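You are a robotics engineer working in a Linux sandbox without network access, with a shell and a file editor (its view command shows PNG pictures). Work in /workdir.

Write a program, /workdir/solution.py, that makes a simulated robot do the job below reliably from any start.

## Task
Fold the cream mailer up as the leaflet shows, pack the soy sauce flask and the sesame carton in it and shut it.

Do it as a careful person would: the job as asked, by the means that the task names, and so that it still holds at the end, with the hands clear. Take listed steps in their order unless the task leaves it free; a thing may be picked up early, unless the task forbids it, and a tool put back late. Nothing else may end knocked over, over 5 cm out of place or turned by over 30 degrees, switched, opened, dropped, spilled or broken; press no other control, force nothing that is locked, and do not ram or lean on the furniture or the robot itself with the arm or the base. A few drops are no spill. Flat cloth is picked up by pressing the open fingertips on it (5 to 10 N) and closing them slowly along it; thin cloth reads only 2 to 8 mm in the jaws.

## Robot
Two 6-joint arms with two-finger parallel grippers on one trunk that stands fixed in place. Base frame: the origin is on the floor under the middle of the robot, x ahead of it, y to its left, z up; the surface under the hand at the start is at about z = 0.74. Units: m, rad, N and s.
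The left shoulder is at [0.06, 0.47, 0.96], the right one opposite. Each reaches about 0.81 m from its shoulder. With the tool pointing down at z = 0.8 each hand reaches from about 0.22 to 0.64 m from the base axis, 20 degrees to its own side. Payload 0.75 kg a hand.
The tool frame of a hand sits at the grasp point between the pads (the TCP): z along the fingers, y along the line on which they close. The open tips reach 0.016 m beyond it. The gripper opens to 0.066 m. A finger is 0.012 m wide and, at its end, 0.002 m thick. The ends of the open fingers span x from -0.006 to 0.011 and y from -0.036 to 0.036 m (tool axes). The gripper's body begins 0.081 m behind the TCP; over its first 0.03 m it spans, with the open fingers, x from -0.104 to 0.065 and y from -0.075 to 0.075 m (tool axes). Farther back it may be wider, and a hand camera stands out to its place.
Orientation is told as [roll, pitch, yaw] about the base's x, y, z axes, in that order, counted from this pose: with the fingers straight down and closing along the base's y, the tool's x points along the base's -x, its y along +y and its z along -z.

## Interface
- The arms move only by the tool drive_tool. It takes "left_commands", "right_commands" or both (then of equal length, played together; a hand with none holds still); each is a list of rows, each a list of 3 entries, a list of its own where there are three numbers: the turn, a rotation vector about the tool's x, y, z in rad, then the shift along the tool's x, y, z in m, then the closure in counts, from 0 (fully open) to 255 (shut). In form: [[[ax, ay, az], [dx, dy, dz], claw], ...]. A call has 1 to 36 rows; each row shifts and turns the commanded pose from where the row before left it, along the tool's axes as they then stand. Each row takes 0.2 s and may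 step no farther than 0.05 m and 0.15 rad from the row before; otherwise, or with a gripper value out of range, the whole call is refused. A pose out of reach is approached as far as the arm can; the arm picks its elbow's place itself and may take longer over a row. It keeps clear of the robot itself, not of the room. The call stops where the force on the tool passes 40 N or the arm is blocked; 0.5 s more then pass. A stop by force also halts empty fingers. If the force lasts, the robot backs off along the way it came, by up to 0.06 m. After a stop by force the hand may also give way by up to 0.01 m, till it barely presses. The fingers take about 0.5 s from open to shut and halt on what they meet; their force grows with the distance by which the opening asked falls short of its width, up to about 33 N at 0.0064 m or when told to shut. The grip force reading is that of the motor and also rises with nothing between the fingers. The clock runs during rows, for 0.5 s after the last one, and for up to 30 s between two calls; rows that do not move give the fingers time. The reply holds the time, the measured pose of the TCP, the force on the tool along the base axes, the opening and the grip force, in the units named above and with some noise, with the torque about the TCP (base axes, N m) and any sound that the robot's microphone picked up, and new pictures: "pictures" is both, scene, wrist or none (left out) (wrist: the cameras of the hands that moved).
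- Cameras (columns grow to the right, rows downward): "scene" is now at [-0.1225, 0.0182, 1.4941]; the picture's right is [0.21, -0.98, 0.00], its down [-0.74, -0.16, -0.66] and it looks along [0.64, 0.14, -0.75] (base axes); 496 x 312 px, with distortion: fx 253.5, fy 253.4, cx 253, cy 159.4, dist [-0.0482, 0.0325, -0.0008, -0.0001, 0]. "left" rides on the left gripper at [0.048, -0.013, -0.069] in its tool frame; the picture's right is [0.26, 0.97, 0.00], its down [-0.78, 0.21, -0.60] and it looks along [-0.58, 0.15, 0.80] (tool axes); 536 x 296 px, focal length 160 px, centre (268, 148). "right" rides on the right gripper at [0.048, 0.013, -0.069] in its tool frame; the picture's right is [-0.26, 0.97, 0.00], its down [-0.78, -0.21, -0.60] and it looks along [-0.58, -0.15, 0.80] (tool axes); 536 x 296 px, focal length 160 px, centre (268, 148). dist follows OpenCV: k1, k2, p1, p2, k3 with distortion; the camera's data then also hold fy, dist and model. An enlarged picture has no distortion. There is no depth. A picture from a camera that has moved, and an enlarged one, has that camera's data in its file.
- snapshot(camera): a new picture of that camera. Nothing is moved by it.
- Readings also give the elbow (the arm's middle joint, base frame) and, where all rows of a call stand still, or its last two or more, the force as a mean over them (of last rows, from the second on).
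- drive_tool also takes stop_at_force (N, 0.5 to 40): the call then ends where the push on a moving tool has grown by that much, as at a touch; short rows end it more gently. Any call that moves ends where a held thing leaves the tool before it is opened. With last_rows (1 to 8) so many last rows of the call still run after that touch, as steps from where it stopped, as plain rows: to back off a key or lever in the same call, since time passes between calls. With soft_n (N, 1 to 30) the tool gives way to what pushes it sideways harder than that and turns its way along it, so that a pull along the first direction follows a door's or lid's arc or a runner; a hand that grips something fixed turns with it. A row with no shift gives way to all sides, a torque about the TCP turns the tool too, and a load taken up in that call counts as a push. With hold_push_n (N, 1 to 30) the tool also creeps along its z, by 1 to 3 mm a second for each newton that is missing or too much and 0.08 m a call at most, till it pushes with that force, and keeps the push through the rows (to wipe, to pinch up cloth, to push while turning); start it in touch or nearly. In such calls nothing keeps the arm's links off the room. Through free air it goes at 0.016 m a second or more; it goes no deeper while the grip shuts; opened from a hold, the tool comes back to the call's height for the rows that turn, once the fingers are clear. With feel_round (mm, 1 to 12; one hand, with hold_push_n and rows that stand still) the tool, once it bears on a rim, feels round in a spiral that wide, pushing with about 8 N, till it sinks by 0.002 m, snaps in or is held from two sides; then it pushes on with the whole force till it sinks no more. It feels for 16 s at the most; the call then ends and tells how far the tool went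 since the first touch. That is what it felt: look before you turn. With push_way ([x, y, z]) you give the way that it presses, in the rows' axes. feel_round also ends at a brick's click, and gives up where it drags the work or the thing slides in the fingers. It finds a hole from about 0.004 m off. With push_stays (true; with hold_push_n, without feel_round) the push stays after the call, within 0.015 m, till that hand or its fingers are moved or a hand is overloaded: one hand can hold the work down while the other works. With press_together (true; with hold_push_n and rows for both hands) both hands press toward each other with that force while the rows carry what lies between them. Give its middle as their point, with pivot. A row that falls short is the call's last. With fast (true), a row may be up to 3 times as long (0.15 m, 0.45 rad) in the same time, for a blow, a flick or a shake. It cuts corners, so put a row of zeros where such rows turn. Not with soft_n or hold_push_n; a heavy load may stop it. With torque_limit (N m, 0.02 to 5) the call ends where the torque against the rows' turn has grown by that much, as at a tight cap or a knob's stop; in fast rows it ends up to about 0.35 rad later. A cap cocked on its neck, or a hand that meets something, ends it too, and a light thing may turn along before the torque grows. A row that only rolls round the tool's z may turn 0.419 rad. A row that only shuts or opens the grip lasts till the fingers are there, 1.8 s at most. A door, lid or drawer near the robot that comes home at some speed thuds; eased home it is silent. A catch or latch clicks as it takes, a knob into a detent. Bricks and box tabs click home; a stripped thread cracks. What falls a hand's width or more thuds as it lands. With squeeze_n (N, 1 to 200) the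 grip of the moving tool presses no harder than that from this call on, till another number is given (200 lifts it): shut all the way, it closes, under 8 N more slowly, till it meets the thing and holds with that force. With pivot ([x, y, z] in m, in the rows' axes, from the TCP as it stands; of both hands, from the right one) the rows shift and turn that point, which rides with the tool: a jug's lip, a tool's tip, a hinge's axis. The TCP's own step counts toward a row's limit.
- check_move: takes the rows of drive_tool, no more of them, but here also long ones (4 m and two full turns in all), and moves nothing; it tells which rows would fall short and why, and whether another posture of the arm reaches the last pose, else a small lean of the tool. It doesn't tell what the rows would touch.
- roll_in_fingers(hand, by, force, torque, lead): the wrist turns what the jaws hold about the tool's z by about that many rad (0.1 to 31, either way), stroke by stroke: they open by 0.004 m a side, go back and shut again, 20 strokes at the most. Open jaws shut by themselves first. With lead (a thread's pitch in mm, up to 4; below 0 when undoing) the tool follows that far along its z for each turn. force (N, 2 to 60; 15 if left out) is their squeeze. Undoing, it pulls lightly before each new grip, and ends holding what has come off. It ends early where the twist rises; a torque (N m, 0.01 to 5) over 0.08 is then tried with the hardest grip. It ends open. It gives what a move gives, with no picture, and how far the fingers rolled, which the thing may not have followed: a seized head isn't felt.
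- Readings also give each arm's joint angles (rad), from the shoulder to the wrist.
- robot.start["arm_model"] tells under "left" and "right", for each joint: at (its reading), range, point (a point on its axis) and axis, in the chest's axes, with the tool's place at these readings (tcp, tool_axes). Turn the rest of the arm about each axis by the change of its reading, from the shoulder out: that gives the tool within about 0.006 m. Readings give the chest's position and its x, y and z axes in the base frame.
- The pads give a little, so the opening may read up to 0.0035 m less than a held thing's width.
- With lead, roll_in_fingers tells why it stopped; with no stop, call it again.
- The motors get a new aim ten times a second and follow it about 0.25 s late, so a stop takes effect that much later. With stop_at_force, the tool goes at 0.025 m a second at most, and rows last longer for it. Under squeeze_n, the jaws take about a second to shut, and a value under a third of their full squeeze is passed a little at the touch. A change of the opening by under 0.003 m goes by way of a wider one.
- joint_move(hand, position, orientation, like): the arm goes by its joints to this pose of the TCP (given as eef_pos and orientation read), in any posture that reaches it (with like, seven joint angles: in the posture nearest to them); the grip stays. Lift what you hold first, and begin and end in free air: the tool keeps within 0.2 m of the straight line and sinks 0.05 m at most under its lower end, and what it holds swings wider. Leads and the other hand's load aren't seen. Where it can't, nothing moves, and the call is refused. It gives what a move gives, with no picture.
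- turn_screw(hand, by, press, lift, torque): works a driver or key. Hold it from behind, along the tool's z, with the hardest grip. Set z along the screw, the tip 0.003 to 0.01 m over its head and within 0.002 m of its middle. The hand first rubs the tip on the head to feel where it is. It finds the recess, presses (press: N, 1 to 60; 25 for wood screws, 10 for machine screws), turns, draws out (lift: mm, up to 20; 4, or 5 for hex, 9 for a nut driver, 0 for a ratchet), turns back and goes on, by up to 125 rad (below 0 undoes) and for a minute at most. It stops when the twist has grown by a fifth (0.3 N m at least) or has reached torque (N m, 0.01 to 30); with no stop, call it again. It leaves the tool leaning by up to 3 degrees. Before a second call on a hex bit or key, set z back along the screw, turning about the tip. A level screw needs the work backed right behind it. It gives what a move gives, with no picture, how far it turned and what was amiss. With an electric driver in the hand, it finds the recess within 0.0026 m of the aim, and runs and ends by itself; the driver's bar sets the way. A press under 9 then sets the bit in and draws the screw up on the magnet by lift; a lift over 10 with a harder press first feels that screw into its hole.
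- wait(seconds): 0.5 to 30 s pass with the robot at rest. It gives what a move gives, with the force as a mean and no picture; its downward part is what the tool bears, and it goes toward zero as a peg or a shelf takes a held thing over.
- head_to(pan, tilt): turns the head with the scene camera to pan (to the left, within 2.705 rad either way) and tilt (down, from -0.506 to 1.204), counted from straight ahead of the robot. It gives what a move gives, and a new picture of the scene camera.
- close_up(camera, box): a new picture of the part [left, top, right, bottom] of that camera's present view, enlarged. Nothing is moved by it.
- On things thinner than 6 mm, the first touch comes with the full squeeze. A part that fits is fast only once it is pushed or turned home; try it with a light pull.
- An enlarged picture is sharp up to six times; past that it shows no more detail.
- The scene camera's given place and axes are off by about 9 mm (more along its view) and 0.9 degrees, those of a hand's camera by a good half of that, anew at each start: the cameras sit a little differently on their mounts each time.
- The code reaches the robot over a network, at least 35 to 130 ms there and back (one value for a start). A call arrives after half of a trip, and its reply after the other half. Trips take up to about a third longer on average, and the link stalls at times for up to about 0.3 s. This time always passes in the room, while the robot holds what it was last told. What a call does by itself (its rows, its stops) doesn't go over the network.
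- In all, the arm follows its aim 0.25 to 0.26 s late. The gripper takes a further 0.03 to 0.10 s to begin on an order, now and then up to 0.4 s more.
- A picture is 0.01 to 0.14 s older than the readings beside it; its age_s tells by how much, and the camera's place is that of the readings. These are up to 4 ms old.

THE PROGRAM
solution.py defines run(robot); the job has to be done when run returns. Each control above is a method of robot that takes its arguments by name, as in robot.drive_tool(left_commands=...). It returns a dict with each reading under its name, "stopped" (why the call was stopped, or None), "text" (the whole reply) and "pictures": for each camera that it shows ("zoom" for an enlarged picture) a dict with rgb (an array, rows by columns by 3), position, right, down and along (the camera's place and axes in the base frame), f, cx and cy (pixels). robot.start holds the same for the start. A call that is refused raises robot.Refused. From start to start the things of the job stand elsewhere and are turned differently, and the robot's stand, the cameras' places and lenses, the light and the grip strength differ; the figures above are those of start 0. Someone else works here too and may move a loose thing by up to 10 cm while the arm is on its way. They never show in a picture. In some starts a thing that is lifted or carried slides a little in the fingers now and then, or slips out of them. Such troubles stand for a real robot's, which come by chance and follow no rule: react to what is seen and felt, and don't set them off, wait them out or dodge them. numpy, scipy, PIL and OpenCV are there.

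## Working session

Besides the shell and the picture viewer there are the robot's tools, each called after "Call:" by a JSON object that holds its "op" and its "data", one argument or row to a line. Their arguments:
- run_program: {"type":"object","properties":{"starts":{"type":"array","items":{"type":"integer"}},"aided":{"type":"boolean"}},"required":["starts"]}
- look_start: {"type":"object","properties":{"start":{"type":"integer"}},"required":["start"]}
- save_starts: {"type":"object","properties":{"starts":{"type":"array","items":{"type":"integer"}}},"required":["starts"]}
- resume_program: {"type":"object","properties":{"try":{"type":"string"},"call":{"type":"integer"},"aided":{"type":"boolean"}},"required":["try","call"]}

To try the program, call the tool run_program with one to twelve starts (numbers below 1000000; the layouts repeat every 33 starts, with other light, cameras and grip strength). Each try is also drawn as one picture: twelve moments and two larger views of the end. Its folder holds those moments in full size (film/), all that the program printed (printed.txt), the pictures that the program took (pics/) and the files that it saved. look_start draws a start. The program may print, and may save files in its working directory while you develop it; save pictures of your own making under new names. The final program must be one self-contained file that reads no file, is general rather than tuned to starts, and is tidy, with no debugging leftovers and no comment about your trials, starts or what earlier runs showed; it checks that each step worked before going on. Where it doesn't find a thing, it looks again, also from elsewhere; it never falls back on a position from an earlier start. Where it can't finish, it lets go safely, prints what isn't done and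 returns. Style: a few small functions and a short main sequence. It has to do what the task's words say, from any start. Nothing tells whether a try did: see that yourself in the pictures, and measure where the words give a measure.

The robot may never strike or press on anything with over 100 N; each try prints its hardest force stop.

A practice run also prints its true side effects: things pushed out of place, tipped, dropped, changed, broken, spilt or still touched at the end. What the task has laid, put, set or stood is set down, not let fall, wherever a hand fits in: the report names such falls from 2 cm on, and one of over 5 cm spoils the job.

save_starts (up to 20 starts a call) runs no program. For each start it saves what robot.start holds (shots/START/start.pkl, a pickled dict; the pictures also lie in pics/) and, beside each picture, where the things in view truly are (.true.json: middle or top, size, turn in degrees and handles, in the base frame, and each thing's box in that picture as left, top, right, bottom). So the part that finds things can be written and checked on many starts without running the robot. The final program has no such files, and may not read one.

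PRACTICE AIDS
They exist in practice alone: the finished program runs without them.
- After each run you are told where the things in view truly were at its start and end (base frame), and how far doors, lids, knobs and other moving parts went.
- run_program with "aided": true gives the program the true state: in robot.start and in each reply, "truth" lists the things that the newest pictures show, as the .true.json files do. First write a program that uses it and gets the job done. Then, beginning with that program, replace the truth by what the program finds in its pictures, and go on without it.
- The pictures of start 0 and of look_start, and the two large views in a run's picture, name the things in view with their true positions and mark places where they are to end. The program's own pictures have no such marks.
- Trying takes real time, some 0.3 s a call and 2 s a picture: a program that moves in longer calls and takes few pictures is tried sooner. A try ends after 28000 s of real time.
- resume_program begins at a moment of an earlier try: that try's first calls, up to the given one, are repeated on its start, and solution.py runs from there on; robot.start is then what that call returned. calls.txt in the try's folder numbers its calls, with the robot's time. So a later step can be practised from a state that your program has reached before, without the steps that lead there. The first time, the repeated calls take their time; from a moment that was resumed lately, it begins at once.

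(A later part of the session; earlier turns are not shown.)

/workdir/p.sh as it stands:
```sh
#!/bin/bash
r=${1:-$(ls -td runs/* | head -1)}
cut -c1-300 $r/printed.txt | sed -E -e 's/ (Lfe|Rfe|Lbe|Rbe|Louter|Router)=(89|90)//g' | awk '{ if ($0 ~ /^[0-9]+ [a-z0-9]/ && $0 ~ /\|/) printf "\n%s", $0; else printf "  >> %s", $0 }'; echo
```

Call:
{"op": "run_program", "data": {
  "starts": [0,2,3,4],
  "aided": true
}}

```text
start 0: the program ran to its end; ended at 337 s after 192 calls; force stops 0; side effects: none; picture: runs/055_start0/film.png
truly, at the start (base frame, m): cream mailer middle [0.381, 0.134, 0.741], turned -63.0 degrees; soy sauce flask middle [0.408, -0.181, 0.759], turned -7.0 degrees; cream mailer inside top [0.385, 0.136, 0.743], turned -63.0 degrees; sesame carton middle [0.494, -0.194, 0.758], turned -14.0 degrees; cream mailer front wall middle [0.299, 0.092, 0.741], turned to 0.0 degrees (shut 90.0, open 0.0); cream mailer left front ear middle [0.245, 0.201, 0.741], turned to -0.0 degrees (shut 90.0, open 0.0); cream mailer left outer wall middle [0.322, 0.252, 0.741], turned to -0.0 degrees (shut 90.0, open 0.0); cream mailer right front ear middle [0.355, -0.015, 0.741], turned to -0.0 degrees (shut 90.0, open 0.0); cream mailer back wall middle [0.464, 0.176, 0.741], turned to -0.0 degrees (shut 90.0, open 0.0); cream mailer right outer wall middle [0.441, 0.016, 0.741], turned to -0.0 degrees (shut 90.0, open 0.0); cream mailer left wall top middle [0.305, 0.285, 0.741], turned to 0.0 degrees (shut 90.0, open 0.0); cream mailer left back ear middle [0.408, 0.284, 0.741], turned to 0.0 degrees (shut 90.0, open 0.0); cream mailer right wall top middle [0.458, -0.016, 0.741], turned to 0.0 degrees (shut 90.0, open 0.0); yellow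 board middle [0.449, -0.191, 0.744], turned -10.0 degrees; cream mailer right back ear middle [0.517, 0.067, 0.741], turned to 0.0 degrees (shut 90.0, open 0.0); cream mailer left inner wall middle [0.288, 0.317, 0.741], turned to 0.0 degrees (shut 90.0, open 0.0)
truly, at the end (base frame, m): cream mailer middle [0.406, 0.177, 0.741], turned -99.0 degrees; soy sauce flask middle [0.408, -0.181, 0.759], turned -7.0 degrees; cream mailer inside top [0.41, 0.176, 0.743], turned -99.0 degrees; sesame carton middle [0.494, -0.194, 0.758], turned -14.0 degrees; cream mailer front wall middle [0.346, 0.187, 0.775], turned to 87.0 degrees (shut 90.0, open 0.0); cream mailer right wall top middle [0.379, 0.01, 0.742], turned to -0.3 degrees (shut 90.0, open 0.0); cream mailer right inner wall middle [0.373, -0.026, 0.742], turned to 0.3 degrees (shut 90.0, open 0.0); cream mailer right outer wall middle [0.385, 0.047, 0.742], turned to 0.0 degrees (shut 90.0, open 0.0); cream mailer right front ear middle [0.323, 0.068, 0.773], turned to -8.3 degrees (shut 90.0, open 0.0); cream mailer right back ear middle [0.453, 0.047, 0.773], turned to -13.3 degrees (shut 90.0, open 0.0); cream mailer left inner wall middle [0.421, 0.267, 0.776], turned to 97.0 degrees (shut 90.0, open 0.0); cream mailer left outer wall middle [0.422, 0.274, 0.775], turned to 89.6 degrees (shut 90.0, open 0.0); cream mailer right lid wing middle [0.454, 0.056, 0.866], turned to 0.2 degrees (shut 90.0, open 0.0); cream mailer left wall top middle [0.422, 0.271, 0.809], turned to 82.3 degrees (shut 90.0, open 0.0); cream mailer back wall middle [0.467, 0.167, 0.775], turned to 86.6 degrees (shut 90.0, open 0.0); cream mailer lid middle [0.472, 0.166, 0.866], turned to 0.2 degrees (shut 90.0, open 0.0)
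truly, parts that move: cream mailer front wall turns from 90 (shut) to 0 (open) degrees: 0 at the start, -0.1 to 146.9 on the way, 87 at the end; cream mailer left front ear turns from 90 (shut) to 0 (open) degrees: -0 at the start, -23.2 to 163.6 on the way, 89.5 at the end; cream mailer left outer wall turns from 90 (shut) to 0 (open) degrees: -0 at the start, -1.1 to 90.5 on the way, 89.6 at the end; cream mailer right front ear turns from 90 (shut) to 0 (open) degrees: -0 at the start, -24.9 to 0.2 on the way, -8.3 at the end; cream mailer back wall turns from 90 (shut) to 0 (open) degrees: -0 at the start, -0.1 to 148 on the way, 86.6 at the end; cream mailer right outer wall turns from 90 (shut) to 0 (open) degrees: -0 at the start, -0.5 to 6.4 on the way, 0 at the end; cream mailer left wall top turns from 90 (shut) to 0 (open) degrees: 0 at the start, -0.1 to 99.1 on the way, 82.3 at the end; cream mailer left back ear turns from 90 (shut) to 0 (open) degrees: 0 at the start, -27.8 to 151.2 on the way, 89.5 at the end
169,742 -9/0 front=87 Rfe=-8 Lfe=90 Rbe=-13 Linner=97 Louter=90 Ltop=82 Lbe=90 | L [-20  98   5] R [ -20 -101    5]
0.013 [3.  4.5 0.9]
50 closed | 316s  @403,169,741 -9/0 front=87 Rfe=-8 Rbe=-13 Lfe=90 Linner=97 Louter=90 Ltop=82 Lbe=90 | L [-20  98   4] R [-18 -95  28]
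0.0081 [ 0.5  1.8 -3.7]
51 dragged | 318s  @403,169,742 -9/0 front=87 Rfe=-8 Lfe=90 Rbe=-13 Linner=97 Louter=90 Ltop=82 Lbe=90 | L [-20  98   4] R [ -21 -101    5]
0.0082 [-0.7 -0.2  7.8]
52 eased | 320s  @404,171,741 -9/0 front=87 Rfe=-8 Rbe=-13 Lfe=90 Linner=97 Louter=90 Ltop=82 Lbe=90 | L [-20  98   4] R [ -20 -101    5]
0.0123 [ 0.2 -0.4  0. ]
53 closed | 322s  @404,171,741 -9/0 front=87 Rfe=-8 Rbe=-13 Lfe=90 Linner=97 Louter=90 Ltop=82 Lbe=90 | L [-20  98   4] R [-18 -93  29]
0.0066 [-0.2 -0.9 -3.8]
54 dragged | 324s  @404,171,742 -9/0 front=87 Rfe=-8 Lfe=90 Rbe=-13 Linner=97 Louter=90 Ltop=82 Lbe=90 | L [-20  99   4] R [ -22 -100    4]
0.0063 [-2.4 -1.3  9.3]
55 eased | 326s  @405,174,741 -9/0 front=87 Rfe=-8 Rbe=-13 Lfe=90 Linner=97 Louter=90 Ltop=82 Lbe=90 | L [-20  98   4] R [ -20 -101    5]
0.0121 [ 0.8  3.5 -0.4]
56 closed | 328s  @405,173,741 -9/0 front=87 Rfe=-8 Rbe=-13 Lfe=90 Linner=97 Louter=90 Ltop=82 Lbe=90 | L [-20  99   4] R [-18 -95  27]
0.0085 [ 1.3  0.5 -2.1]
57 dragged | 329s  @405,173,742 -9/0 front=87 Rfe=-8 Rbe=-13 Lfe=90 Linner=97 Louter=90 Ltop=82 Lbe=90 | L [-20  99   4] R [ -22 -100    4]
0.0086 [0.7 1.6 6.6]
58 eased | 331s  @406,176,741 -9/0 front=87 Rfe=-8 Rbe=-13 Lfe=90 Linner=97 Louter=90 Ltop=82 back=87 | L [-20  99   4] R [ -20 -100    5]
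0.0125 [-0.6 -0.1 -0.4]
59 closed | 333s  @406,176,741 -9/0 front=87 Rfe=-8 Rbe=-13 Lfe=90 Linner=97 Louter=90 Ltop=82 back=87 | L [-20  99   4] R [-16 -94  25]
0.0049 [ 1.9  2.  -3.1]
60 dragged | 335s  @406,175,742 -9/0 front=87 Rfe=-8 Rbe=-13 Lfe=90 Linner=97 Louter=90 Ltop=82 back=87 | L [-20  99   4] R [ -20 -101    4]
0.0053 [0.2 1.9 5.4]
61 eased | 336s  @406,177,742 -9/0 front=87 Rfe=-8 Rbe=-13 Lfe=90 Linner=97 Louter=90 Ltop=82 back=87 | L [-20  99   4] R [ -20 -102    5]
0.0121 [-1.1 -1.4  1.7]
Traceback (most recent call last):
  File "solution.py", line 1192, in run
    job(robot)
    ~~~^^^^^^^
  File "solution.py", line 1177, in job
    M = right_side(rig, M, places[2])
  File "solution.py", line 825, in right_side
    roll(rig, R, M)
    ~~~~^^^^^^^^^^^
  File "solution.py", line 782, in roll
    raise Failed(f'the {arm.name} tabs did not click home')
<run_path>.Failed: the right tabs did not click home

start 2: the program ran to its end; ended at 344 s after 191 calls; force stops 0; side effects: none; picture: runs/055_start2/film.png
truly, at the start (base frame, m): cream mailer middle [0.372, 0.175, 0.741], turned -62.0 degrees; soy sauce flask middle [0.397, -0.285, 0.759], turned 99.0 degrees; cream mailer inside top [0.376, 0.177, 0.743], turned -62.0 degrees; sesame carton middle [0.385, -0.199, 0.758], turned 92.0 degrees; cream mailer front wall middle [0.291, 0.132, 0.741], turned to 0.0 degrees (shut 90.0, open 0.0); yellow board middle [0.394, -0.242, 0.744], turned 96.0 degrees; cream mailer right front ear middle [0.348, 0.025, 0.741], turned to -0.0 degrees (shut 90.0, open 0.0); cream mailer right outer wall middle [0.434, 0.058, 0.741], turned to -0.0 degrees (shut 90.0, open 0.0); cream mailer right inner wall middle [0.468, -0.006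, 0.741], turned to 0.0 degrees (shut 90.0, open 0.0); cream mailer right wall top middle [0.451, 0.026, 0.741], turned to 0.0 degrees (shut 90.0, open 0.0); cream mailer left front ear middle [0.235, 0.239, 0.741], turned to -0.0 degrees (shut 90.0, open 0.0); cream mailer back wall middle [0.454, 0.218, 0.741], turned to -0.0 degrees (shut 90.0, open 0.0); cream mailer left outer wall middle [0.31, 0.292, 0.741], turned to -0.0 degrees (shut 90.0, open 0.0); cream mailer right back ear middle [0.509, 0.11, 0.741], turned to 0.0 degrees (shut 90.0, open 0.0); cream mailer left wall top middle [0.293, 0.324, 0.741], turned to 0.0 degrees (shut 90.0, open 0.0); cream mailer left back ear middle [0.396, 0.325, 0.741], turned to 0.0 degrees (shut 90.0, open 0.0)
truly, at the end (base frame, m): cream mailer middle [0.394, 0.163, 0.741], turned -100.0 degrees; soy sauce flask middle [0.397, -0.285, 0.759], turned 99.0 degrees; cream mailer inside top [0.398, 0.163, 0.743], turned -100.0 degrees; sesame carton middle [0.385, -0.199, 0.758], turned 92.0 degrees; cream mailer front wall middle [0.333, 0.174, 0.775], turned to 85.5 degrees (shut 90.0, open 0.0); cream mailer right wall top middle [0.365, -0.003, 0.742], turned to -0.1 degrees (shut 90.0, open 0.0); cream mailer right inner wall middle [0.359, -0.039, 0.741], turned to 0.1 degrees (shut 90.0, open 0.0); cream mailer right outer wall middle [0.372, 0.033, 0.742], turned to 0.0 degrees (shut 90.0, open 0.0); cream mailer right front ear middle [0.309, 0.055, 0.773], turned to -8.6 degrees (shut 90.0, open 0.0); cream mailer right back ear middle [0.439, 0.033, 0.773], turned to -12.6 degrees (shut 90.0, open 0.0); cream mailer left inner wall middle [0.41, 0.253, 0.776], turned to 94.3 degrees (shut 90.0, open 0.0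); cream mailer right lid wing middle [0.441, 0.042, 0.866], turned to 0.4 degrees (shut 90.0, open 0.0); cream mailer left outer wall middle [0.411, 0.26, 0.775], turned to 89.6 degrees (shut 90.0, open 0.0); cream mailer left wall top middle [0.41, 0.257, 0.809], turned to 85.0 degrees (shut 90.0, open 0.0); cream mailer back wall middle [0.454, 0.153, 0.775], turned to 86.1 degrees (shut 90.0, open 0.0); cream mailer lid middle [0.46, 0.152, 0.866], turned to 0.4 degrees (shut 90.0, open 0.0)
truly, parts that move: cream mailer front wall turns from 90 (shut) to 0 (open) degrees: 0 at the start, -0.1 to 147.1 on the way, 85.5 at the end; cream mailer right front ear turns from 90 (shut) to 0 (open) degrees: -0 at the start, -25.6 to 0.1 on the way, -8.6 at the end; cream mailer right outer wall turns from 90 (shut) to 0 (open) degrees: -0 at the start, -0.1 to 5.9 on the way, 0 at the end; cream mailer right inner wall turns from 90 (shut) to 0 (open) degrees: 0 at the start, 0 to 1.1 on the way, 0.1 at the end; cream mailer right wall top turns from 90 (shut) to 0 (open) degrees: 0 at the start, -0.5 to 1 on the way, -0.1 at the end; cream mailer left front ear turns from 90 (shut) to 0 (open) degrees: -0 at the start, -24.4 to 159.1 on the way, 89.5 at the end; cream mailer back wall turns from 90 (shut) to 0 (open) degrees: -0 at the start, -0.3 to 147.2 on the way, 86.1 at the end; cream mailer left outer wall turns from 90 (shut) to 0 (open) degrees: -0 at the start, -0 to 90.4 on the way, 89.6 at the end
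t=86 Rfe=-9 Rbe=-13 Lfe=90 Linner=94 Louter=90 Ltop=85 back=86 | L [-21  97   3] R [ -20 -102    4]
0.012 [ 1.   2.  -0.3]
50 closed | 323s  @392,158,741 -10/0 front=86 Rfe=-9 Rbe=-13 Lfe=90 Linner=94 Louter=90 Ltop=85 back=86 | L [-21  97   3] R [-19 -95  28]
0.0082 [ 1.6  0.  -4.1]
51 dragged | 325s  @392,158,742 -10/0 front=86 Rfe=-9 Rbe=-13 Lfe=90 Linner=94 Louter=90 Ltop=85 back=86 | L [-21  97   3] R [ -21 -100    4]
0.0082 [-1.  -1.3  4.8]
52 eased | 327s  @393,160,741 -10/0 front=86 Rfe=-9 Rbe=-13 Lfe=90 Linner=94 Louter=90 Ltop=85 back=86 | L [-21  97   3] R [ -20 -101    4]
0.013 [-1.4 -4.  -0.7]
53 closed | 329s  @393,160,741 -10/0 front=86 Rfe=-9 Rbe=-13 Lfe=90 Linner=94 Louter=90 Ltop=85 back=86 | L [-21  97   3] R [-17 -94  27]
0.0077 [-0.1  0.1 -4.3]
54 dragged | 331s  @393,160,742 -10/0 front=86 Rfe=-9 Rbe=-13 Lfe=90 Linner=94 Louter=90 Ltop=85 back=86 | L [-21  97   3] R [ -20 -102    4]
0.0077 [0.7 3.6 8.2]
55 eased | 332s  @393,161,741 -10/0 front=86 Rfe=-9 Rbe=-13 Lfe=90 Linner=94 Louter=90 Ltop=85 back=86 | L [-21  97   3] R [ -20 -103    4]
0.0124 [-3.6 -5.2  0.5]
56 closed | 334s  @393,161,741 -10/0 front=86 Rfe=-9 Rbe=-13 Lfe=90 Linner=94 Louter=90 Ltop=85 back=86 | L [-21  97   3] R [-18 -95  25]
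0.0094 [ 0.5  1.3 -3.6]
57 dragged | 336s  @393,161,742 -10/0 front=86 Rfe=-9 Rbe=-13 Lfe=90 Linner=94 Louter=90 Ltop=85 back=86 | L [-21  97   3] R [-20 -99   4]
0.0094 [2.5 3.4 5.7]
58 eased | 338s  @393,162,741 -10/0 front=86 Rfe=-9 Rbe=-13 Lfe=90 Linner=94 Louter=90 Ltop=85 back=86 | L [-21  97   3] R [ -19 -100    4]
0.0119 [ 0.2 -0.9 -0.1]
59 closed | 340s  @393,162,741 -10/0 front=86 Rfe=-9 Rbe=-13 Lfe=90 Linner=94 Louter=90 Ltop=85 back=86 | L [-21  97   3] R [-17 -93  27]
0.0064 [ 1.3  0.4 -3.9]
60 dragged | 342s  @393,162,742 -10/0 front=86 Rfe=-9 Rbe=-13 Lfe=90 Linner=94 Louter=90 Ltop=85 back=86 | L [-21  97   3] R [ -21 -102    4]
0.0063 [0.3 2.  5.1]
61 eased | 343s  @394,163,741 -10/0 front=86 Rfe=-9 Rbe=-13 Lfe=90 Linner=94 Louter=90 Ltop=85 back=86 | L [-21  97   3] R [ -20 -101    4]
0.0121 [ 0.4  3.2 -0.1]
Traceback (most recent call last):
  File "solution.py", line 1192, in run
    job(robot)
    ~~~^^^^^^^
  File "solution.py", line 1177, in job
    M = right_side(rig, M, places[2])
  File "solution.py", line 825, in right_side
    roll(rig, R, M)
    ~~~~^^^^^^^^^^^
  File "solution.py", line 782, in roll
    raise Failed(f'the {arm.name} tabs did not click home')
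<run_path>.Failed: the right tabs did not click home

start 3: the program ran to its end; ended at 378 s after 205 calls; force stops 0; side effects: mailer front is still touched; picture: runs/055_start3/film.png
truly, at the start (base frame, m): cream mailer middle [0.301, 0.162, 0.741], turned -101.0 degrees; soy sauce flask middle [0.358, -0.365, 0.759], turned 99.0 degrees; cream mailer inside top [0.305, 0.161, 0.743], turned -101.0 degrees; sesame carton middle [0.346, -0.279, 0.758], turned 92.0 degrees; cream mailer right back ear middle [0.368, 0.025, 0.741], turned to 0.0 degrees (shut 90.0, open 0.0); cream mailer back wall middle [0.392, 0.144, 0.741], turned to -0.0 degrees (shut 90.0, open 0.0); cream mailer right outer wall middle [0.277, 0.032, 0.741], turned to -0.0 degrees (shut 90.0, open 0.0); cream mailer right wall top middle [0.27, -0.004, 0.741], turned to 0.0 degrees (shut 90.0, open 0.0); cream mailer right lid wing middle [0.461, 0.017, 0.741], turned to 0.0 degrees (shut 90.0, open 0.0); cream mailer lid middle [0.481, 0.127, 0.741], turned to -0.0 degrees (shut 90.0, open 0.0); cream mailer right inner wall middle [0.263, -0.04, 0.741], turned to 0.0 degrees (shut 90.0, open 0.0); cream mailer front wall middle [0.211, 0.179, 0.741], turned to 0.0 degrees (shut 90.0, open 0.0); cream mailer left back ear middle [0.413, 0.264, 0.741], turned to 0.0 degrees (shut 90.0, open 0.0); cream mailer left outer wall middle [0.326, 0.291, 0.741], turned to -0.0 degrees (shut 90.0, open 0.0); cream mailer left lid wing middle [0.503, 0.237, 0.741], turned to 0.0 degrees (shut 90.0, open 0.0); cream mailer tuck flap middle [0.567, 0.111, 0.741], turned to 0.0 degrees (shut 90.0, open 0.0)
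truly, at the end (base frame, m): cream mailer middle [0.411, 0.164, 0.741], turned -99.0 degrees; soy sauce flask middle [0.358, -0.365, 0.759], turned 99.0 degrees; cream mailer inside top [0.415, 0.163, 0.743], turned -99.0 degrees; sesame carton middle [0.346, -0.279, 0.758], turned 92.0 degrees; cream mailer front wall middle [0.35, 0.174, 0.775], turned to 85.3 degrees (shut 90.0, open 0.0); cream mailer right wall top middle [0.384, -0.003, 0.742], turned to 0.2 degrees (shut 90.0, open 0.0); cream mailer right outer wall middle [0.39, 0.033, 0.741], turned to -0.0 degrees (shut 90.0, open 0.0); cream mailer right inner wall middle [0.378, -0.039, 0.742], turned to -0.1 degrees (shut 90.0, open 0.0); cream mailer right front ear middle [0.327, 0.055, 0.773], turned to -7.7 degrees (shut 90.0, open 0.0); cream mailer right back ear middle [0.458, 0.034, 0.773], turned to -13.5 degrees (shut 90.0, open 0.0); cream mailer left inner wall middle [0.426, 0.254, 0.776], turned to 97.3 degrees (shut 90.0, open 0.0); cream mailer right lid wing middle [0.459, 0.042, 0.866], turned to -1.1 degrees (shut 90.0, open 0.0); cream mailer left wall top middle [0.426, 0.258, 0.809], turned to 82.0 degrees (shut 90.0, open 0.0); cream mailer left back ear middle [0.461, 0.252, 0.775], turned to 89.5 degrees (shut 90.0, open 0.0); cream mailer back wall middle [0.471, 0.154, 0.775], turned to 86.4 degrees (shut 90.0, open 0.0); cream mailer lid middle [0.477, 0.153, 0.866], turned to 0.1 degrees (shut 90.0, open 0.0)
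truly, parts that move: cream mailer right back ear turns from 90 (shut) to 0 (open) degrees: 0 at the start, -27.8 to 0.2 on the way, -13.5 at the end; cream mailer back wall turns from 90 (shut) to 0 (open) degrees: -0 at the start, -0 to 147.9 on the way, 86.4 at the end; cream mailer right outer wall turns from 90 (shut) to 0 (open) degrees: -0 at the start, -0.4 to 6.4 on the way, -0 at the end; cream mailer right wall top turns from 90 (shut) to 0 (open) degrees: 0 at the start, -0.5 to 2.2 on the way, 0.2 at the end; cream mailer right lid wing turns from 90 (shut) to 0 (open) degrees: 0 at the start, -1.1 to 0.1 on the way, -1.1 at the end; cream mailer lid turns from 90 (shut) to 0 (open) degrees: -0 at the start, -2.8 to 2.1 on the way, 0.1 at the end; cream mailer right inner wall turns from 90 (shut) to 0 (open) degrees: 0 at the start, -0.1 to 1.1 on the way, -0.1 at the end; cream mailer front wall turns from 90 (shut) to 0 (open) degrees: 0 at the start, 0 to 146.4 on the way, 85.3 at the end
410,162,741 -9/0 front=85 Rfe=-8 Rbe=-14 Lfe=90 Linner=97 Louter=90 Ltop=82 Lbe=90 | L [-20  96   3] R [ -20 -102    4]
0.0128 [ 0.6  0.  -0.6]
52 closed | 356s  @410,162,741 -9/0 front=85 Rfe=-8 Rbe=-14 Lfe=90 Linner=97 Louter=90 Ltop=82 Lbe=90 | L [-20  96   3] R [-16 -94  28]
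0.0088 [ 1.8  3.6 -3.2]
53 dragged | 358s  @410,162,742 -9/0 front=85 Rfe=-8 Rbe=-14 Lfe=90 Linner=97 Louter=90 Ltop=82 Lbe=90 | L [-20  96   3] R [ -22 -100    4]
0.0088 [0.9 1.9 4.6]
54 eased | 360s  @410,163,741 -9/0 front=85 Rfe=-8 Rbe=-14 Lfe=90 Linner=97 Louter=90 Ltop=82 Lbe=90 | L [-20  96   3] R [ -20 -101    5]
0.0127 [-1.4 -1.5 -0.8]
55 closed | 362s  @410,163,741 -9/0 front=85 Rfe=-8 Rbe=-14 Lfe=90 Linner=97 Louter=90 Ltop=82 Lbe=90 | L [-20  96   3] R [-16 -94  28]
0.0074 [ 2.5  3.6 -4.2]
56 dragged | 364s  @410,163,742 -9/0 front=85 Rfe=-8 Rbe=-14 Lfe=90 Linner=97 Louter=90 Ltop=82 Lbe=90 | L [-20  96   3] R [ -20 -101    4]
0.0075 [2.6 4.8 7.1]
57 eased | 365s  @411,163,741 -9/0 front=85 Rfe=-8 Rbe=-14 Lfe=90 Linner=97 Louter=90 Ltop=82 Lbe=90 | L [-20  96   3] R [ -20 -102    4]
0.0123 [-2.1 -3.   0.6]
58 closed | 367s  @411,163,741 -9/0 front=85 Rfe=-8 Rbe=-14 Lfe=90 Linner=97 Louter=90 Ltop=82 Lbe=90 | L [-20  96   3] R [-16 -94  27]
0.0088 [ 1.2  0.9 -3.4]
59 dragged | 369s  @411,163,742 -9/0 front=85 Rfe=-8 Rbe=-14 Lfe=90 Linner=97 Louter=90 Ltop=82 Lbe=90 | L [-20  96   3] R [ -20 -101    4]
0.0089 [1.3 3.4 6.1]
60 eased | 371s  @411,163,741 -9/0 front=85 Rfe=-8 Rbe=-14 Lfe=90 Linner=97 Louter=90 Ltop=82 Lbe=90 | L [-20  96   3] R [ -19 -101    4]
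0.0126 [ 1.7  3.  -1.1]
61 closed | 373s  @410,162,741 -9/0 front=85 Rfe=-8 Rbe=-14 Lfe=90 Linner=97 Louter=90 Ltop=82 Lbe=90 | L [-20  96   3] R [-17 -94  28]
0.0071 [ 0.5  0.2 -3. ]
62 dragged | 375s  @410,162,742 -9/0 front=85 Rfe=-8 Rbe=-14 Lfe=90 Linner=97 Louter=90 Ltop=82 Lbe=90 | L [-20  96   3] R [ -21 -102    4]
0.007 [-0.1  0.   6.3]
63 eased | 377s  @411,164,741 -9/0 front=85 Rfe=-8 Rbe=-14 Lfe=90 Linner=97 Louter=90 Ltop=82 Lbe=90 | L [-20  96   3] R [ -20 -103    4]
0.0122 [-0.3 -0.1 -0.8]
Traceback (most recent call last):
  File "solution.py", line 1192, in run
    job(robot)
    ~~~^^^^^^^
  File "solution.py", line 1177, in job
    M = right_side(rig, M, places[2])
  File "solution.py", line 825, in right_side
    roll(rig, R, M)
    ~~~~^^^^^^^^^^^
  File "solution.py", line 782, in roll
    raise Failed(f'the {arm.name} tabs did not click home')
<run_path>.Failed: the right tabs did not click home

start 4: the program ran to its end; ended at 65 s after 45 calls; force stops 1, the hardest at 40 N; side effects: mailer left back ear is still touched; picture: runs/055_start4/film.png
truly, at the start (base frame, m): cream mailer middle [0.374, 0.215, 0.741], turned -72.0 degrees; soy sauce flask middle [0.468, -0.222, 0.759], turned -159.0 degrees; cream mailer inside top [0.378, 0.216, 0.743], turned -72.0 degrees; sesame carton middle [0.387, -0.251, 0.758], turned -166.0 degrees; cream mailer right inner wall middle [0.439, 0.021, 0.741], turned to 0.0 degrees (shut 90.0, open 0.0); yellow board middle [0.427, -0.233, 0.744], turned -162.0 degrees; cream mailer right front ear middle [0.326, 0.071, 0.741], turned to -0.0 degrees (shut 90.0, open 0.0); cream mailer right wall top middle [0.428, 0.055, 0.741], turned to 0.0 degrees (shut 90.0, open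 0.0); cream mailer front wall middle [0.287, 0.186, 0.741], turned to 0.0 degrees (shut 90.0, open 0.0); cream mailer right outer wall middle [0.416, 0.09, 0.741], turned to -0.0 degrees (shut 90.0, open 0.0); cream mailer left outer wall middle [0.333, 0.34, 0.741], turned to -0.0 degrees (shut 90.0, open 0.0); cream mailer back wall middle [0.462, 0.244, 0.741], turned to -0.0 degrees (shut 90.0, open 0.0); cream mailer left front ear middle [0.249, 0.301, 0.741], turned to -0.0 degrees (shut 90.0, open 0.0); cream mailer left wall top middle [0.321, 0.375, 0.741], turned to 0.0 degrees (shut 90.0, open 0.0); cream mailer left back ear middle [0.422, 0.359, 0.741], turned to 0.0 degrees (shut 90.0, open 0.0); cream mailer right back ear middle [0.499, 0.129, 0.741], turned to 0.0 degrees (shut 90.0, open 0.0)
truly, at the end (base frame, m): cream mailer middle [0.375, 0.214, 0.742], turned -71.0 degrees; soy sauce flask middle [0.468, -0.222, 0.759], turned -159.0 degrees; cream mailer inside top [0.379, 0.215, 0.743], turned -71.0 degrees; sesame carton middle [0.387, -0.251, 0.758], turned -166.0 degrees; cream mailer left back ear middle [0.423, 0.358, 0.742], turned to 0.0 degrees (shut 90.0, open 0.0); cream mailer left outer wall middle [0.333, 0.339, 0.742], turned to 0.4 degrees (shut 90.0, open 0.0); cream mailer left lid wing middle [0.514, 0.378, 0.742], turned to 0.1 degrees (shut 90.0, open 0.0); cream mailer left wall top middle [0.321, 0.374, 0.742], turned to -0.0 degrees (shut 90.0, open 0.0); cream mailer left inner wall middle [0.31, 0.408, 0.742], turned to -0.0 degrees (shut 90.0, open 0.0); cream mailer back wall middle [0.463, 0.243, 0.741], turned to -0.0 degrees (shut 90.0, open 0.0); cream mailer lid middle [0.549, 0.272, 0.742], turned to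 0.1 degrees (shut 90.0, open 0.0); cream mailer left front ear middle [0.25, 0.3, 0.742], turned to 0.0 degrees (shut 90.0, open 0.0); cream mailer front wall middle [0.288, 0.184, 0.742], turned to 0.0 degrees (shut 90.0, open 0.0); cream mailer tuck flap middle [0.632, 0.3, 0.742], turned to -0.0 degrees (shut 90.0, open 0.0); cream mailer right back ear middle [0.5, 0.128, 0.742], turned to 0.0 degrees (shut 90.0, open 0.0); cream mailer right lid wing middle [0.585, 0.166, 0.742], turned to 0.0 degrees (shut 90.0, open 0.0)
truly, parts that move: cream mailer right inner wall turns from 90 (shut) to 0 (open) degrees: 0 at the start, 0 to 0 on the way, 0 at the end; cream mailer right front ear turns from 90 (shut) to 0 (open) degrees: -0 at the start, -0 to -0 on the way, -0 at the end; cream mailer right wall top turns from 90 (shut) to 0 (open) degrees: 0 at the start, 0 to 0 on the way, 0 at the end; cream mailer front wall turns from 90 (shut) to 0 (open) degrees: 0 at the start, 0 to 0 on the way, 0 at the end; cream mailer right outer wall turns from 90 (shut) to 0 (open) degrees: -0 at the start, -0 to -0 on the way, -0 at the end; cream mailer left outer wall turns from 90 (shut) to 0 (open) degrees: -0 at the start, -0 to 0.4 on the way, 0.4 at the end; cream mailer back wall turns from 90 (shut) to 0 (open) degrees: -0 at the start, -0 to 0.1 on the way, -0 at the end; cream mailer left front ear turns from 90 (shut) to 0 (open) degrees: -0 at the start, -0 to -0 on the way, 0 at the end
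 [-37.  25.  96.  -0.  54.   0.] 156
left [-50.  31.  99.  39.  53.  27.] 133
left [-24.  36.  89. -31.  66. -38.] 104
left [ -49.   24.  115.   60.   33. -155.] 125
left [-24.  24. 115. -61.  34. 155.] 116
left [-36.  34.  74.   0.  83. -41.] 188
left [-37.  23. 112.  -1.  25.  31.] 113
[ 0.509  -0.4645  0.6119 -2.225  -0.4966 -1.069 ] [23.6482  7.4649 -0.5811  2.2819  0.9281  8.1951] [-0.1822  0.321   0.1437] 0.5655577626313597
1 calibrated | 32s  @374,215,741 18/0 | L [-20 250 261] R [-303 -605  260]
right [64. 48. 54.  0. 72. -0.] 231
right [54. 56. 50. 31. 71. 45.] 206
right [ 74.  55.  52. -28.  81. -49.] 211
right [  55.   56.   51.   35.   53. -117.] 168
right [ 72.  57.  51. -35.  52. 117.] 132
right [ 64.  45.  54.   0.  92. -41.] 218
right [64. 53. 54. -0. 53. 30.] 204
[-0.5731 -0.1786 -0.0053  1.4666  0.3134  0.5147] [22.1337  4.2925 -1.8308  0.537  -0.6985 10.2142] [-0.3263 -0.0328 -0.0221] 0.5879168473097128
2 calibrated | 56s  @374,215,741 18/0 | L [-22 251 260] R [-303 -606  261]
3 wide | soy sauce flask [0.468, -0.222, 0.759] -159.0/0 sesame carton [0.387, -0.251, 0.758] -166.0/0
place [0.43 0.18] -15.0 0.39 9 0.061
place [0.39 0.18] -12.0 0.18 0.25 0.066
place [0.355 0.115] 13.0 0.46 0.19 0.058
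4 over | 58s  @374,215,741 18/0 | L [ 90 122 103] R [-303 -606  261]
STOP stopped in row 2 (left hand): the force on the tool passed its limit at 40 N (the readings are from after the stop); the commanded pose is now the measured one
Traceback (most recent call last):
  File "solution.py", line 1192, in run
    job(robot)
    ~~~^^^^^^^
  File "solution.py", line 1175, in job
    M = end_walls(rig, M, *places[:2])
  File "solution.py", line 1117, in end_walls
    M = lift(rig, look(rig, M, 'over'), 'back')
  File "solution.py", line 610, in lift
    raise_edge(rig, M, 0.09 if end == 'back' else -0.09, dip)
    ~~~~~~~~~~^^^^^^^^^^^^^^^^^^^^^^^^^^^^^^^^^^^^^^^^^^^^^^^
  File "solution.py", line 602, in raise_edge
    rig.move({arm: [at(M @ straddle(x, crease, edge, opening, tilt), opening), at()]})
    ~~~~~~~~^^^^^^^^^^^^^^^^^^^^^^^^^^^^^^^^^^^^^^^^^^^^^^^^^^^^^^^^^^^^^^^^^^^^^^^^^^
  File "solution.py", line 460, in move
    self.play(rows)
    ~~~~~~~~~^^^^^^
  File "solution.py", line 444, in play
    raise Stopped('a move was stopped: ' + stopped)
<run_path>.Stopped: a move was stopped: stopped in row 2 (left hand): the force on the tool passed its limit at 40 N (the readings are from after the stop); the commanded pose is now the measured one
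```

```bash
cd /workdir; for n in 0 2 3; do grep -A0 -E '^blank|^\[' runs/055_start$n/printed.txt | head -3; done; grep -E '^blank' runs/055_start4/printed.txt; ./p.sh runs/055_start0 | cut -c1-240 | sed -n 1,44p
```

```text
blank [0.3718 0.1461] 27.1863544629474 332 [-0.0146  0.0141 -0.0013 -0.0122 -0.0155 -0.0082]
--
[ 1.7961 -0.2668 -0.0557 -4.6484  1.1205  3.3746] [-7.9396 14.7013  0.1022  1.2745  0.4537 -0.5401] [0.0135 0.0538 0.0796] 0.5887445926778921
blank [0.3751 0.2033] 27.87056202342813 325 [ 0.0061  0.02   -0.0045 -0.0161  0.0006 -0.0078]
--
[-0.2355  0.3506 -0.3228  1.1423 -2.3384 -2.4868] [-6.1277 27.3983  1.1337  0.2223  4.0075 -9.7961] [ 0.3539 -0.2064 -0.2179] 0.3800631828999104
blank [0.2861 0.1745] -10.521632058561329 265 [-0.0122  0.0108  0.014  -0.0113 -0.0041 -0.0057]
--
[-0.7534 -0.0733 -0.0863  1.4168 -0.3218 -0.9202] [-15.4542  13.0251   0.6534   0.3673   4.0128   4.0545] [ 0.1608 -0.2621 -0.2238] 0.7066750064182991
blank [0.3972 0.2197] 18.272679271304508 339 [ 0.0186  0.0014 -0.0036  0.0026  0.013   0.0021]
  >> blank [0.3718 0.1461] 27.1863544629474 332 [-0.0146  0.0141 -0.0013 -0.0122 -0.0155 -0.0082]
0 start | 3s  @381,134,741 27/0 | L [ 75 304 260] R [-336 -496  261]  >> left [-46.  30.  87.  -0.  57.   0.] 144  >> left [-59.  35.  91.  37.  56.  30.] 128  >> left [-34.  41.  79. -30.  69. -41.] 156  >> left [ -58.   28.  108.   56.   
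1 calibrated | 32s  @381,134,741 27/0 | L [ 76 304 261] R [-338 -496  260]  >> right [63. 48. 53. -0. 73. -0.] 222  >> right [53. 53. 55. 32. 69. 43.] 145  >> right [ 74.  55.  50. -28.  81. -50.] 221  >> right [  55.   55.   55.   36.   51
2 calibrated | 57s  @381,134,741 27/0 | L [ 74 306 260] R [-336 -497  261]
3 wide | soy sauce flask [0.408, -0.181, 0.759] -7.0/0 sesame carton [0.494, -0.194, 0.758] -14.0/0  >> place [0.43 0.18] -15.0 0.31 9 0.017  >> place [0.39 0.18] -12.0 0.2 0.22 0.014  >> place [0.355 0.115] 13.0 0.37 0.17 0.081
4 over | 59s  @381,134,741 27/0 | L [ 89 122 103] R [-336 -497  261]
5 raised | 71s  @383,133,742 27/0 Lbe=27 | L [ 88 135  87] R [-338 -496  260]
6 around | 78s  @383,133,742 27/0 Lbe=27 | L [ 95 115  24] R [-338 -495  260]  >> 0.0502
7 pinched | 79s  @385,133,742 27/0 Lbe=46 | L [ 96 114  23] R [-338 -495  260]  >> 0.0018
8 peak | 88s  @435,169,745 -15/3 Lbe=-22 back=146 Rbe=-20 | L [ 32 125  37] R [  34 -643  260]
9 held | 88s  @435,170,750 -15/5 Lbe=-28 back=148 Rbe=-28 | L [ 32 125  37] R [  34 -643  260]
10 released | 106s  @435,174,741 -19/0 back=88 Rbe=-13 | L [ 55 174  76] R [  33 -643  261]
11 raised | 124s  @436,172,742 -17/0 Lfe=25 back=86 | L [-91 131  87] R [  87 -643  261]
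12 around | 129s  @436,172,742 -17/0 Lfe=25 back=86 | L [-98 118  26] R [  62 -643  261]  >> 0.0509
13 pinched | 130s  @437,168,742 -17/0 Lfe=45 back=83 | L [-96 118  28] R [  63 -643  261]  >> 0.0019
14 peak | 139s  @405,161,742 -14/0 Lfe=-20 front=146 back=83 Rfe=-19 | L [-25 127  35] R [  40 -635  261]
15 held | 139s  @406,161,745 -14/2 Lfe=-23 front=147 back=83 Rfe=-25 | L [-25 127  35] R [  40 -635  261]
16 released | 158s  @405,161,742 -8/0 front=88 back=82 Rfe=-11 | L [-60 172  77] R [  40 -635  261]
17 held | 165s  @405,162,742 -8/0 Rfe=-11 Rbe=-13 | L [-53 183  78] R [  -1 -188    5]
18 back ear | 172s  @405,162,742 -8/0 Lbe=150 back=75 Rfe=-11 Rbe=-13 | L [43 63 30] R [  -1 -190    5]
19 ear done | 182s  @405,162,742 -8/0 Rfe=-11 Rbe=-13 | L [ 31 164 104] R [  -1 -190    5]
20 front ear | 187s  @405,162,742 -8/0 Lfe=160 front=73 Rfe=-11 Rbe=-13 back=74 | L [-44  65  29] R [  -1 -190    5]
21 ear done | 197s  @405,162,742 -8/0 Rfe=-11 Rbe=-13 Lfe=96 | L [-30 163 104] R [  -1 -190    5]
22 lid | 205s  @403,163,742 -7/0 Lfe=96 Rbe=-13 back=75 | L [-29 164 105] R [ 92 -62 132]  >> 0.0017
23 held | 206s  @405,163,742 -9/0 Lfe=96 Rbe=-13 back=80 | L [-29 164 106] R [ 81 -64 134]
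24 pinched | 212s  @400,160,763 -8/10 Linner=10 Ltop=9 Rbe=-16 Lfe=96 back=84 Router=6 | L [-20 196  66] R [ 76 -87 143]  >> 0.0021
25 stage 1 | 217s  @399,162,742 -8/0 Linner=11 Ltop=10 Lfe=96 Rbe=-13 front=80 back=80 | L [-19  86 107] R [ 80 -64 134]
26 back nudged | 220s  @400,162,742 -9/0 Linner=10 Ltop=10 Lfe=96 tuck flap=-7 Rbe=-13 front=80 back=88 | L [-17  85 108] R [ 55 -65 137]
27 let go | 227s  @396,166,741 -9/0 Rbe=-13 Louter=49 Lfe=96 | L [-32 192 129] R [  60 -164  148]
28 held | 233s  @399,168,742 -9/0 Rfe=-8 Rbe=-13 Louter=48 Lfe=96 | L [-25 190 130] R [  -1 -188    5]
29 nudged | 237s  @401,168,742 -10/0 front=92 Lfe=96 Rfe=-8 Louter=48 Rbe=-13 back=87 | L [-68  49  46] R [  -3 -191    5]
30 released | 238s  @401,168,742 -10/0 Rfe=-8 Rbe=-13 front=88 Lfe=96 Louter=48 | L [-92  49 132] R [  -3 -191    5]
31 145 | 246s  @401,167,741 -10/0 Lfe=94 Ltop=99 Linner=42 Lbe=93 Rfe=-8 front=88 Rbe=-13 | L [-24  86  42] R [  -3 -191    5]  >> STOP stopped in row 3 (left hand): the held thing left the tool; the commanded pose is now the measured one
32 closed | 251s  @400,168,742 -10/0 Linner=109 Ltop=69 Rfe=-8 front=87 Rbe=-13 | L [-17  95  29] R [  -3 -191    5]  >> 0.01 [ 0.8 -2.3  0.1]  >> STOP stopped in row 5 (left hand): the held thing left the tool; the commanded pose is now th
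33 dragged | 253s  @400,168,742 -10/0 Linner=98 Ltop=82 Rfe=-8 front=87 Rbe=-13 back=87 | L [-20  96  11] R [  -3 -191    5]  >> 0.0093 [ 4.  -1.8  3. ]
34 eased | 255s  @400,168,742 -10/0 Linner=98 Ltop=82 Rfe=-8 front=87 Rbe=-13 back=87 | L [-21  97  11] R [  -3 -191    5]  >> 0.0128 [ 1.4 -1.1 -1.1]
35 left done | 258s  @400,169,741 -10/0 Linner=97 Ltop=82 front=87 back=87 Rfe=-8 | L [-21  97  11] R [  12 -289  203]
36 aloft | 261s  @400,170,741 -10/0 front=87 Ltop=82 Linner=97 Rfe=-8 back=87 | L [-19  96  11] R [ -52 -216   94]
37 back ear | 267s  @400,170,741 -10/0 front=87 Rbe=-13 Ltop=82 Rfe=-8 Linner=97 | L [-19  96  12] R [ 39 -64  24]
38 ear done | 277s  @400,170,741 -10/0 front=87 Ltop=82 Linner=97 Rfe=-8 back=87 | L [-19  96  11] R [  24 -164   92]
39 front ear | 282s  @400,170,741 -10/0 front=87 Rfe=-8 Ltop=82 Rbe=-13 Linner=97 | L [-19  96  11] R [-40 -63  24]
40 ear done | 292s  @400,170,741 -10/0 front=87 Ltop=82 Linner=97 Rfe=-8 back=87 | L [-19  96  11] R [ -26 -163   92]
41 under | 295s  @400,170,741 -10/0 front=87 Ltop=82 Linner=97 Rfe=-8 back=87 | L [-19  96  11] R [ -27 -218  -38]
42 down | 298s  @402,166,741 -9/0 front=87 Linner=97 Ltop=82 Rfe=-8 back=87 | L [-19  96   7] R [ -23 -178   75]  >> [0.0533 0.0489]
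```

```bash
cd /workdir; ./p.sh runs/055_start2 | cut -c1-200 | sed -n 6,40p; ./p.sh runs/055_start3 | cut -c1-200 | sed -n 6,42p
```

```text
4 over | 62s  @372,175,741 28/0 | L [ 91 124 102] R [-372 -542  261]
5 raised | 75s  @374,173,742 28/0 Lbe=26 | L [ 88 135  86] R [-373 -541  261]
6 around | 81s  @374,173,742 28/0 Lbe=26 | L [ 95 117  28] R [-376 -537  261]  >> 0.0498
7 pinched | 83s  @377,168,742 28/0 Lbe=46 | L [ 96 115  28] R [-376 -537  261]  >> 0.002
8 peak | 92s  @424,146,744 -15/2 Lbe=-20 back=145 Rbe=-18 | L [ 34 125  38] R [  33 -643  261]
9 held | 92s  @423,146,750 -15/4 Lbe=-26 back=147 Rbe=-27 | L [ 34 125  38] R [  33 -643  261]
10 released | 110s  @423,150,741 -18/0 back=87 Rbe=-12 | L [ 56 174  78] R [  33 -643  261]
11 raised | 128s  @423,149,742 -17/0 Lfe=27 back=85 | L [-91 133  86] R [  74 -636  261]
12 around | 134s  @423,149,742 -17/0 Lfe=27 back=85 | L [-97 117  25] R [  66 -636  261]  >> 0.0496
13 pinched | 135s  @423,146,742 -17/0 Lfe=46 back=83 | L [-96 117  27] R [  66 -636  261]  >> 0.0021
14 peak | 144s  @396,144,742 -13/0 Lfe=-20 front=146 back=82 Rfe=-19 | L [-26 125  33] R [  40 -635  261]
15 held | 144s  @398,143,746 -12/3 Lfe=-24 front=147 back=82 Rfe=-26 | L [-26 125  33] R [  40 -635  261]
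16 released | 162s  @396,147,741 -7/0 front=88 back=80 Rfe=-12 | L [-57 172  78] R [  40 -635  261]
17 held | 170s  @397,148,742 -7/0 Rfe=-12 Rbe=-12 | L [-54 180  79] R [  -2 -190    4]
18 back ear | 177s  @397,148,742 -7/0 Lbe=152 back=74 Rfe=-12 Rbe=-12 | L [44 62 30] R [  -3 -191    4]
19 ear done | 187s  @397,148,742 -7/0 Rfe=-12 Rbe=-12 | L [ 31 163 103] R [  -2 -191    4]
20 front ear | 192s  @397,148,742 -7/0 Lfe=156 front=74 Rfe=-12 Rbe=-12 back=72 | L [-42  66  29] R [  -2 -191    4]
21 ear done | 202s  @397,148,742 -7/0 Rfe=-12 Rbe=-12 Lfe=94 | L [-30 164 104] R [  -2 -191    4]
22 lid | 210s  @396,148,742 -7/0 Lfe=94 Rbe=-12 back=74 | L [-29 164 106] R [ 94 -62 130]  >> 0.0016
23 held | 212s  @397,149,742 -8/0 Lfe=94 Rbe=-12 back=80 | L [-28 164 106] R [ 83 -65 133]
24 pinched | 217s  @390,146,762 -8/9 Linner=10 Ltop=9 Rbe=-14 Lfe=94 back=81 Router=6 | L [-20 197  68] R [ 77 -85 142]  >> 0.0017
25 stage 1 | 222s  @389,146,741 -8/0 Linner=11 Ltop=11 Lfe=94 Louter=88 Rbe=-13 back=79 front=78 | L [-19  86 108] R [ 80 -65 133]
26 back nudged | 224s  @389,147,742 -9/0 Linner=10 Ltop=11 Lfe=94 tuck flap=-8 Rbe=-13 back=88 front=78 | L [-18  84 108] R [ 52 -66 136]
27 let go | 232s  @386,151,741 -9/0 Rbe=-13 Louter=48 Lfe=94 | L [-32 191 130] R [  58 -164  148]
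28 held | 238s  @387,152,742 -9/0 Rfe=-8 Rbe=-13 Louter=48 Lfe=94 | L [-25 190 130] R [  -2 -190    5]
29 nudged | 242s  @388,152,741 -10/0 Lfe=94 front=92 Rfe=-8 Louter=48 Rbe=-13 back=86 | L [-69  53  46] R [  -2 -191    5]
30 released | 243s  @388,152,742 -10/0 Rfe=-8 Rbe=-13 front=88 Lfe=94 Louter=48 | L [-89  51 129] R [  -2 -191    5]
31 145 | 251s  @388,152,741 -10/0 Lfe=93 Ltop=98 Linner=36 front=88 Rfe=-9 Rbe=-13 | L [-23  85  43] R [  -3 -191    5]  >> STOP stopped in row 3 (left hand): the held thing left the tool; the command
32 closed | 257s  @388,152,741 -10/0 Linner=99 Ltop=81 Rfe=-9 front=87 Rbe=-13 | L [-16  96  29] R [  -3 -191    5] heard: click, click  >> 0.0088 [ 3.2 -2.4  0.9]
33 dragged | 258s  @388,152,742 -10/0 Linner=96 Ltop=85 Rfe=-9 front=86 Rbe=-13 back=86 | L [-20  96   8] R [  -3 -191    5]  >> 0.0098 [ 2.9 -3.5  4.5]
34 eased | 260s  @388,152,742 -10/0 Linner=95 Ltop=85 Rfe=-9 front=85 Rbe=-13 back=86 | L [-21  98   8] R [  -3 -191    5]  >> 0.0129 [ 0.4 -1.  -0.9]
35 left done | 264s  @388,153,741 -10/0 Linner=95 Ltop=85 front=85 back=86 Rfe=-9 | L [-21  98   8] R [  12 -289  201]
36 aloft | 266s  @388,154,741 -10/0 front=85 Ltop=85 Linner=94 Rfe=-9 back=86 | L [-21  97   8] R [ -50 -215   99]
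37 back ear | 273s  @388,154,741 -10/0 front=85 Rbe=-13 Ltop=85 Rfe=-9 Linner=94 | L [-21  96   9] R [ 38 -61  25]
38 ear done | 283s  @388,154,741 -10/0 front=85 Ltop=85 Linner=94 Rfe=-9 back=86 | L [-21  97   8] R [  25 -163   94]
4 over | 62s  @301,162,741 -11/0 | L [ 90 122 103] R [ 126 -610  261]
5 raised | 75s  @301,157,742 -11/0 Lbe=12 | L [ 89 134  87] R [ 125 -611  261]
6 raised | 88s  @302,158,742 -11/0 Lbe=35 | L [ 90 134  87] R [ 126 -606  261]
7 around | 95s  @302,158,742 -11/0 Lbe=35 | L [ 96 116  26] R [ 122 -608  261]  >> 0.0498
8 pinched | 96s  @302,156,742 -11/0 Lbe=46 | L [ 97 115  27] R [ 122 -608  261]  >> 0.0019
9 peak | 106s  @442,166,744 -14/2 Lbe=-23 back=146 Rbe=-21 | L [ 34 126  38] R [  33 -642  261]
10 held | 106s  @442,166,748 -14/3 Lbe=-28 back=148 Rbe=-28 | L [ 34 126  38] R [  33 -642  261]
11 released | 125s  @443,169,741 -17/0 back=88 | L [ 55 175  77] R [  33 -642  261]
12 raised | 143s  @444,167,742 -16/0 back=85 | L [-93 133  87] R [  60 -642  262]
13 raised | 156s  @445,165,742 -15/0 Lfe=21 back=84 | L [-91 133  87] R [  45 -642  262]
14 around | 162s  @445,165,742 -15/0 Lfe=21 back=84 | L [-97 117  26] R [  31 -640  262]  >> 0.0498
15 pinched | 163s  @447,158,742 -14/0 Lfe=44 back=82 | L [-95 116  29] R [  31 -640  262]  >> 0.0022
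16 peak | 172s  @414,160,742 -12/0 Lfe=-19 front=146 back=82 Rfe=-19 | L [-25 127  36] R [  40 -635  262]
17 held | 172s  @415,160,746 -12/3 Lfe=-22 front=146 back=82 Rfe=-24 | L [-25 127  36] R [  40 -635  262]
18 released | 191s  @408,160,741 -9/0 front=87 back=80 Rfe=-11 | L [-57 173  78] R [  40 -635  262]
19 held | 198s  @408,161,742 -9/0 Rfe=-11 Rbe=-13 | L [-54 182  79] R [   1 -189    4]
20 back ear | 205s  @408,161,742 -9/0 Lbe=150 back=75 Rfe=-11 Rbe=-13 | L [46 66 30] R [   0 -190    4]
21 ear done | 215s  @408,161,742 -10/0 Rfe=-11 Rbe=-13 | L [ 32 165 103] R [   0 -190    4]
22 front ear | 221s  @408,161,742 -10/0 Lfe=160 front=73 Rbe=-13 Rfe=-11 back=74 | L [-42  65  29] R [   1 -190    4]
23 ear done | 231s  @408,161,742 -9/0 Rbe=-13 Rfe=-11 Lfe=96 | L [-30 164 103] R [   1 -190    4]
24 lid | 239s  @409,161,742 -9/0 Lfe=96 Rbe=-13 back=74 | L [-27 165 105] R [ 94 -62 130]  >> 0.002
25 held | 241s  @410,161,743 -10/1 Lfe=96 Rbe=-13 back=80 | L [-27 165 105] R [ 82 -64 133]
26 pinched | 247s  @403,158,763 -10/10 Linner=11 Ltop=10 Rbe=-15 back=82 Lfe=96 Router=6 | L [-19 196  68] R [ 73 -88 142]  >> 0.0017
27 stage 1 | 252s  @405,157,742 -10/0 Linner=12 Ltop=12 Lfe=96 Louter=85 Rbe=-14 back=80 front=78 | L [-18  86 109] R [ 79 -66 133]
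28 back nudged | 254s  @406,158,742 -11/0 Linner=12 Ltop=12 Lfe=96 Louter=86 tuck flap=-7 Rbe=-14 back=89 front=78 | L [-17  86 109] R [ 53 -66 135]
29 let go | 262s  @401,161,741 -11/0 Rbe=-14 Louter=47 Lfe=96 | L [-30 193 129] R [  59 -164  150]
30 held | 268s  @402,162,742 -11/0 Rbe=-14 Rfe=-8 Louter=46 Lfe=96 | L [-23 195 131] R [   0 -188    4]
31 nudged | 272s  @403,161,741 -11/0 Lfe=96 front=92 Rfe=-8 Rbe=-14 Louter=46 back=87 | L [-68  50  47] R [  -1 -189    4]
32 released | 274s  @403,161,742 -11/0 Rfe=-8 Rbe=-14 front=88 Lfe=96 Louter=46 | L [-89  51 130] R [  -1 -189    4]
33 145 | 282s  @403,161,742 -11/0 Lfe=93 Ltop=98 Linner=40 Lbe=91 front=88 Rfe=-8 Rbe=-14 | L [-21  86  42] R [   0 -189    4]  >> STOP stopped in row 3 (left hand): the held thing left the tool; the 
34 closed | 287s  @402,162,742 -11/0 Linner=109 Ltop=71 Rfe=-8 Rbe=-14 front=87 | L [-16  95  29] R [   0 -189    4]  >> 0.0085 [ 4.  -1.7 -3.8]
35 dragged | 290s  @402,163,742 -11/0 Linner=99 Ltop=82 Rbe=-14 Rfe=-8 front=85 back=86 | L [-23  96   7] R [   0 -189    4] heard: click, click  >> 0.0095 [-0.9 -1.7  3.1]
36 eased | 292s  @402,163,742 -11/0 Linner=98 Ltop=82 Rbe=-14 Rfe=-8 front=85 back=86 | L [-23  98   7] R [   0 -189    4]  >> 0.0128 [-0.4 -0.8 -1.1]
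37 left done | 295s  @402,163,741 -11/0 Linner=97 Ltop=82 front=85 back=86 Rfe=-8 | L [-22  98   7] R [  20 -286  203]
38 aloft | 298s  @402,164,741 -11/0 front=85 Ltop=82 Linner=97 Rfe=-8 back=86 | L [-20  96   7] R [ -54 -220   98]
39 back ear | 305s  @403,164,741 -10/0 front=85 Rbe=-14 Ltop=82 Linner=97 Rfe=-8 | L [-20  95   7] R [ 39 -64  24]
40 ear done | 315s  @403,165,741 -10/0 front=85 Ltop=82 Linner=97 Rfe=-8 back=86 | L [-20  96   7] R [  25 -162   93]
```

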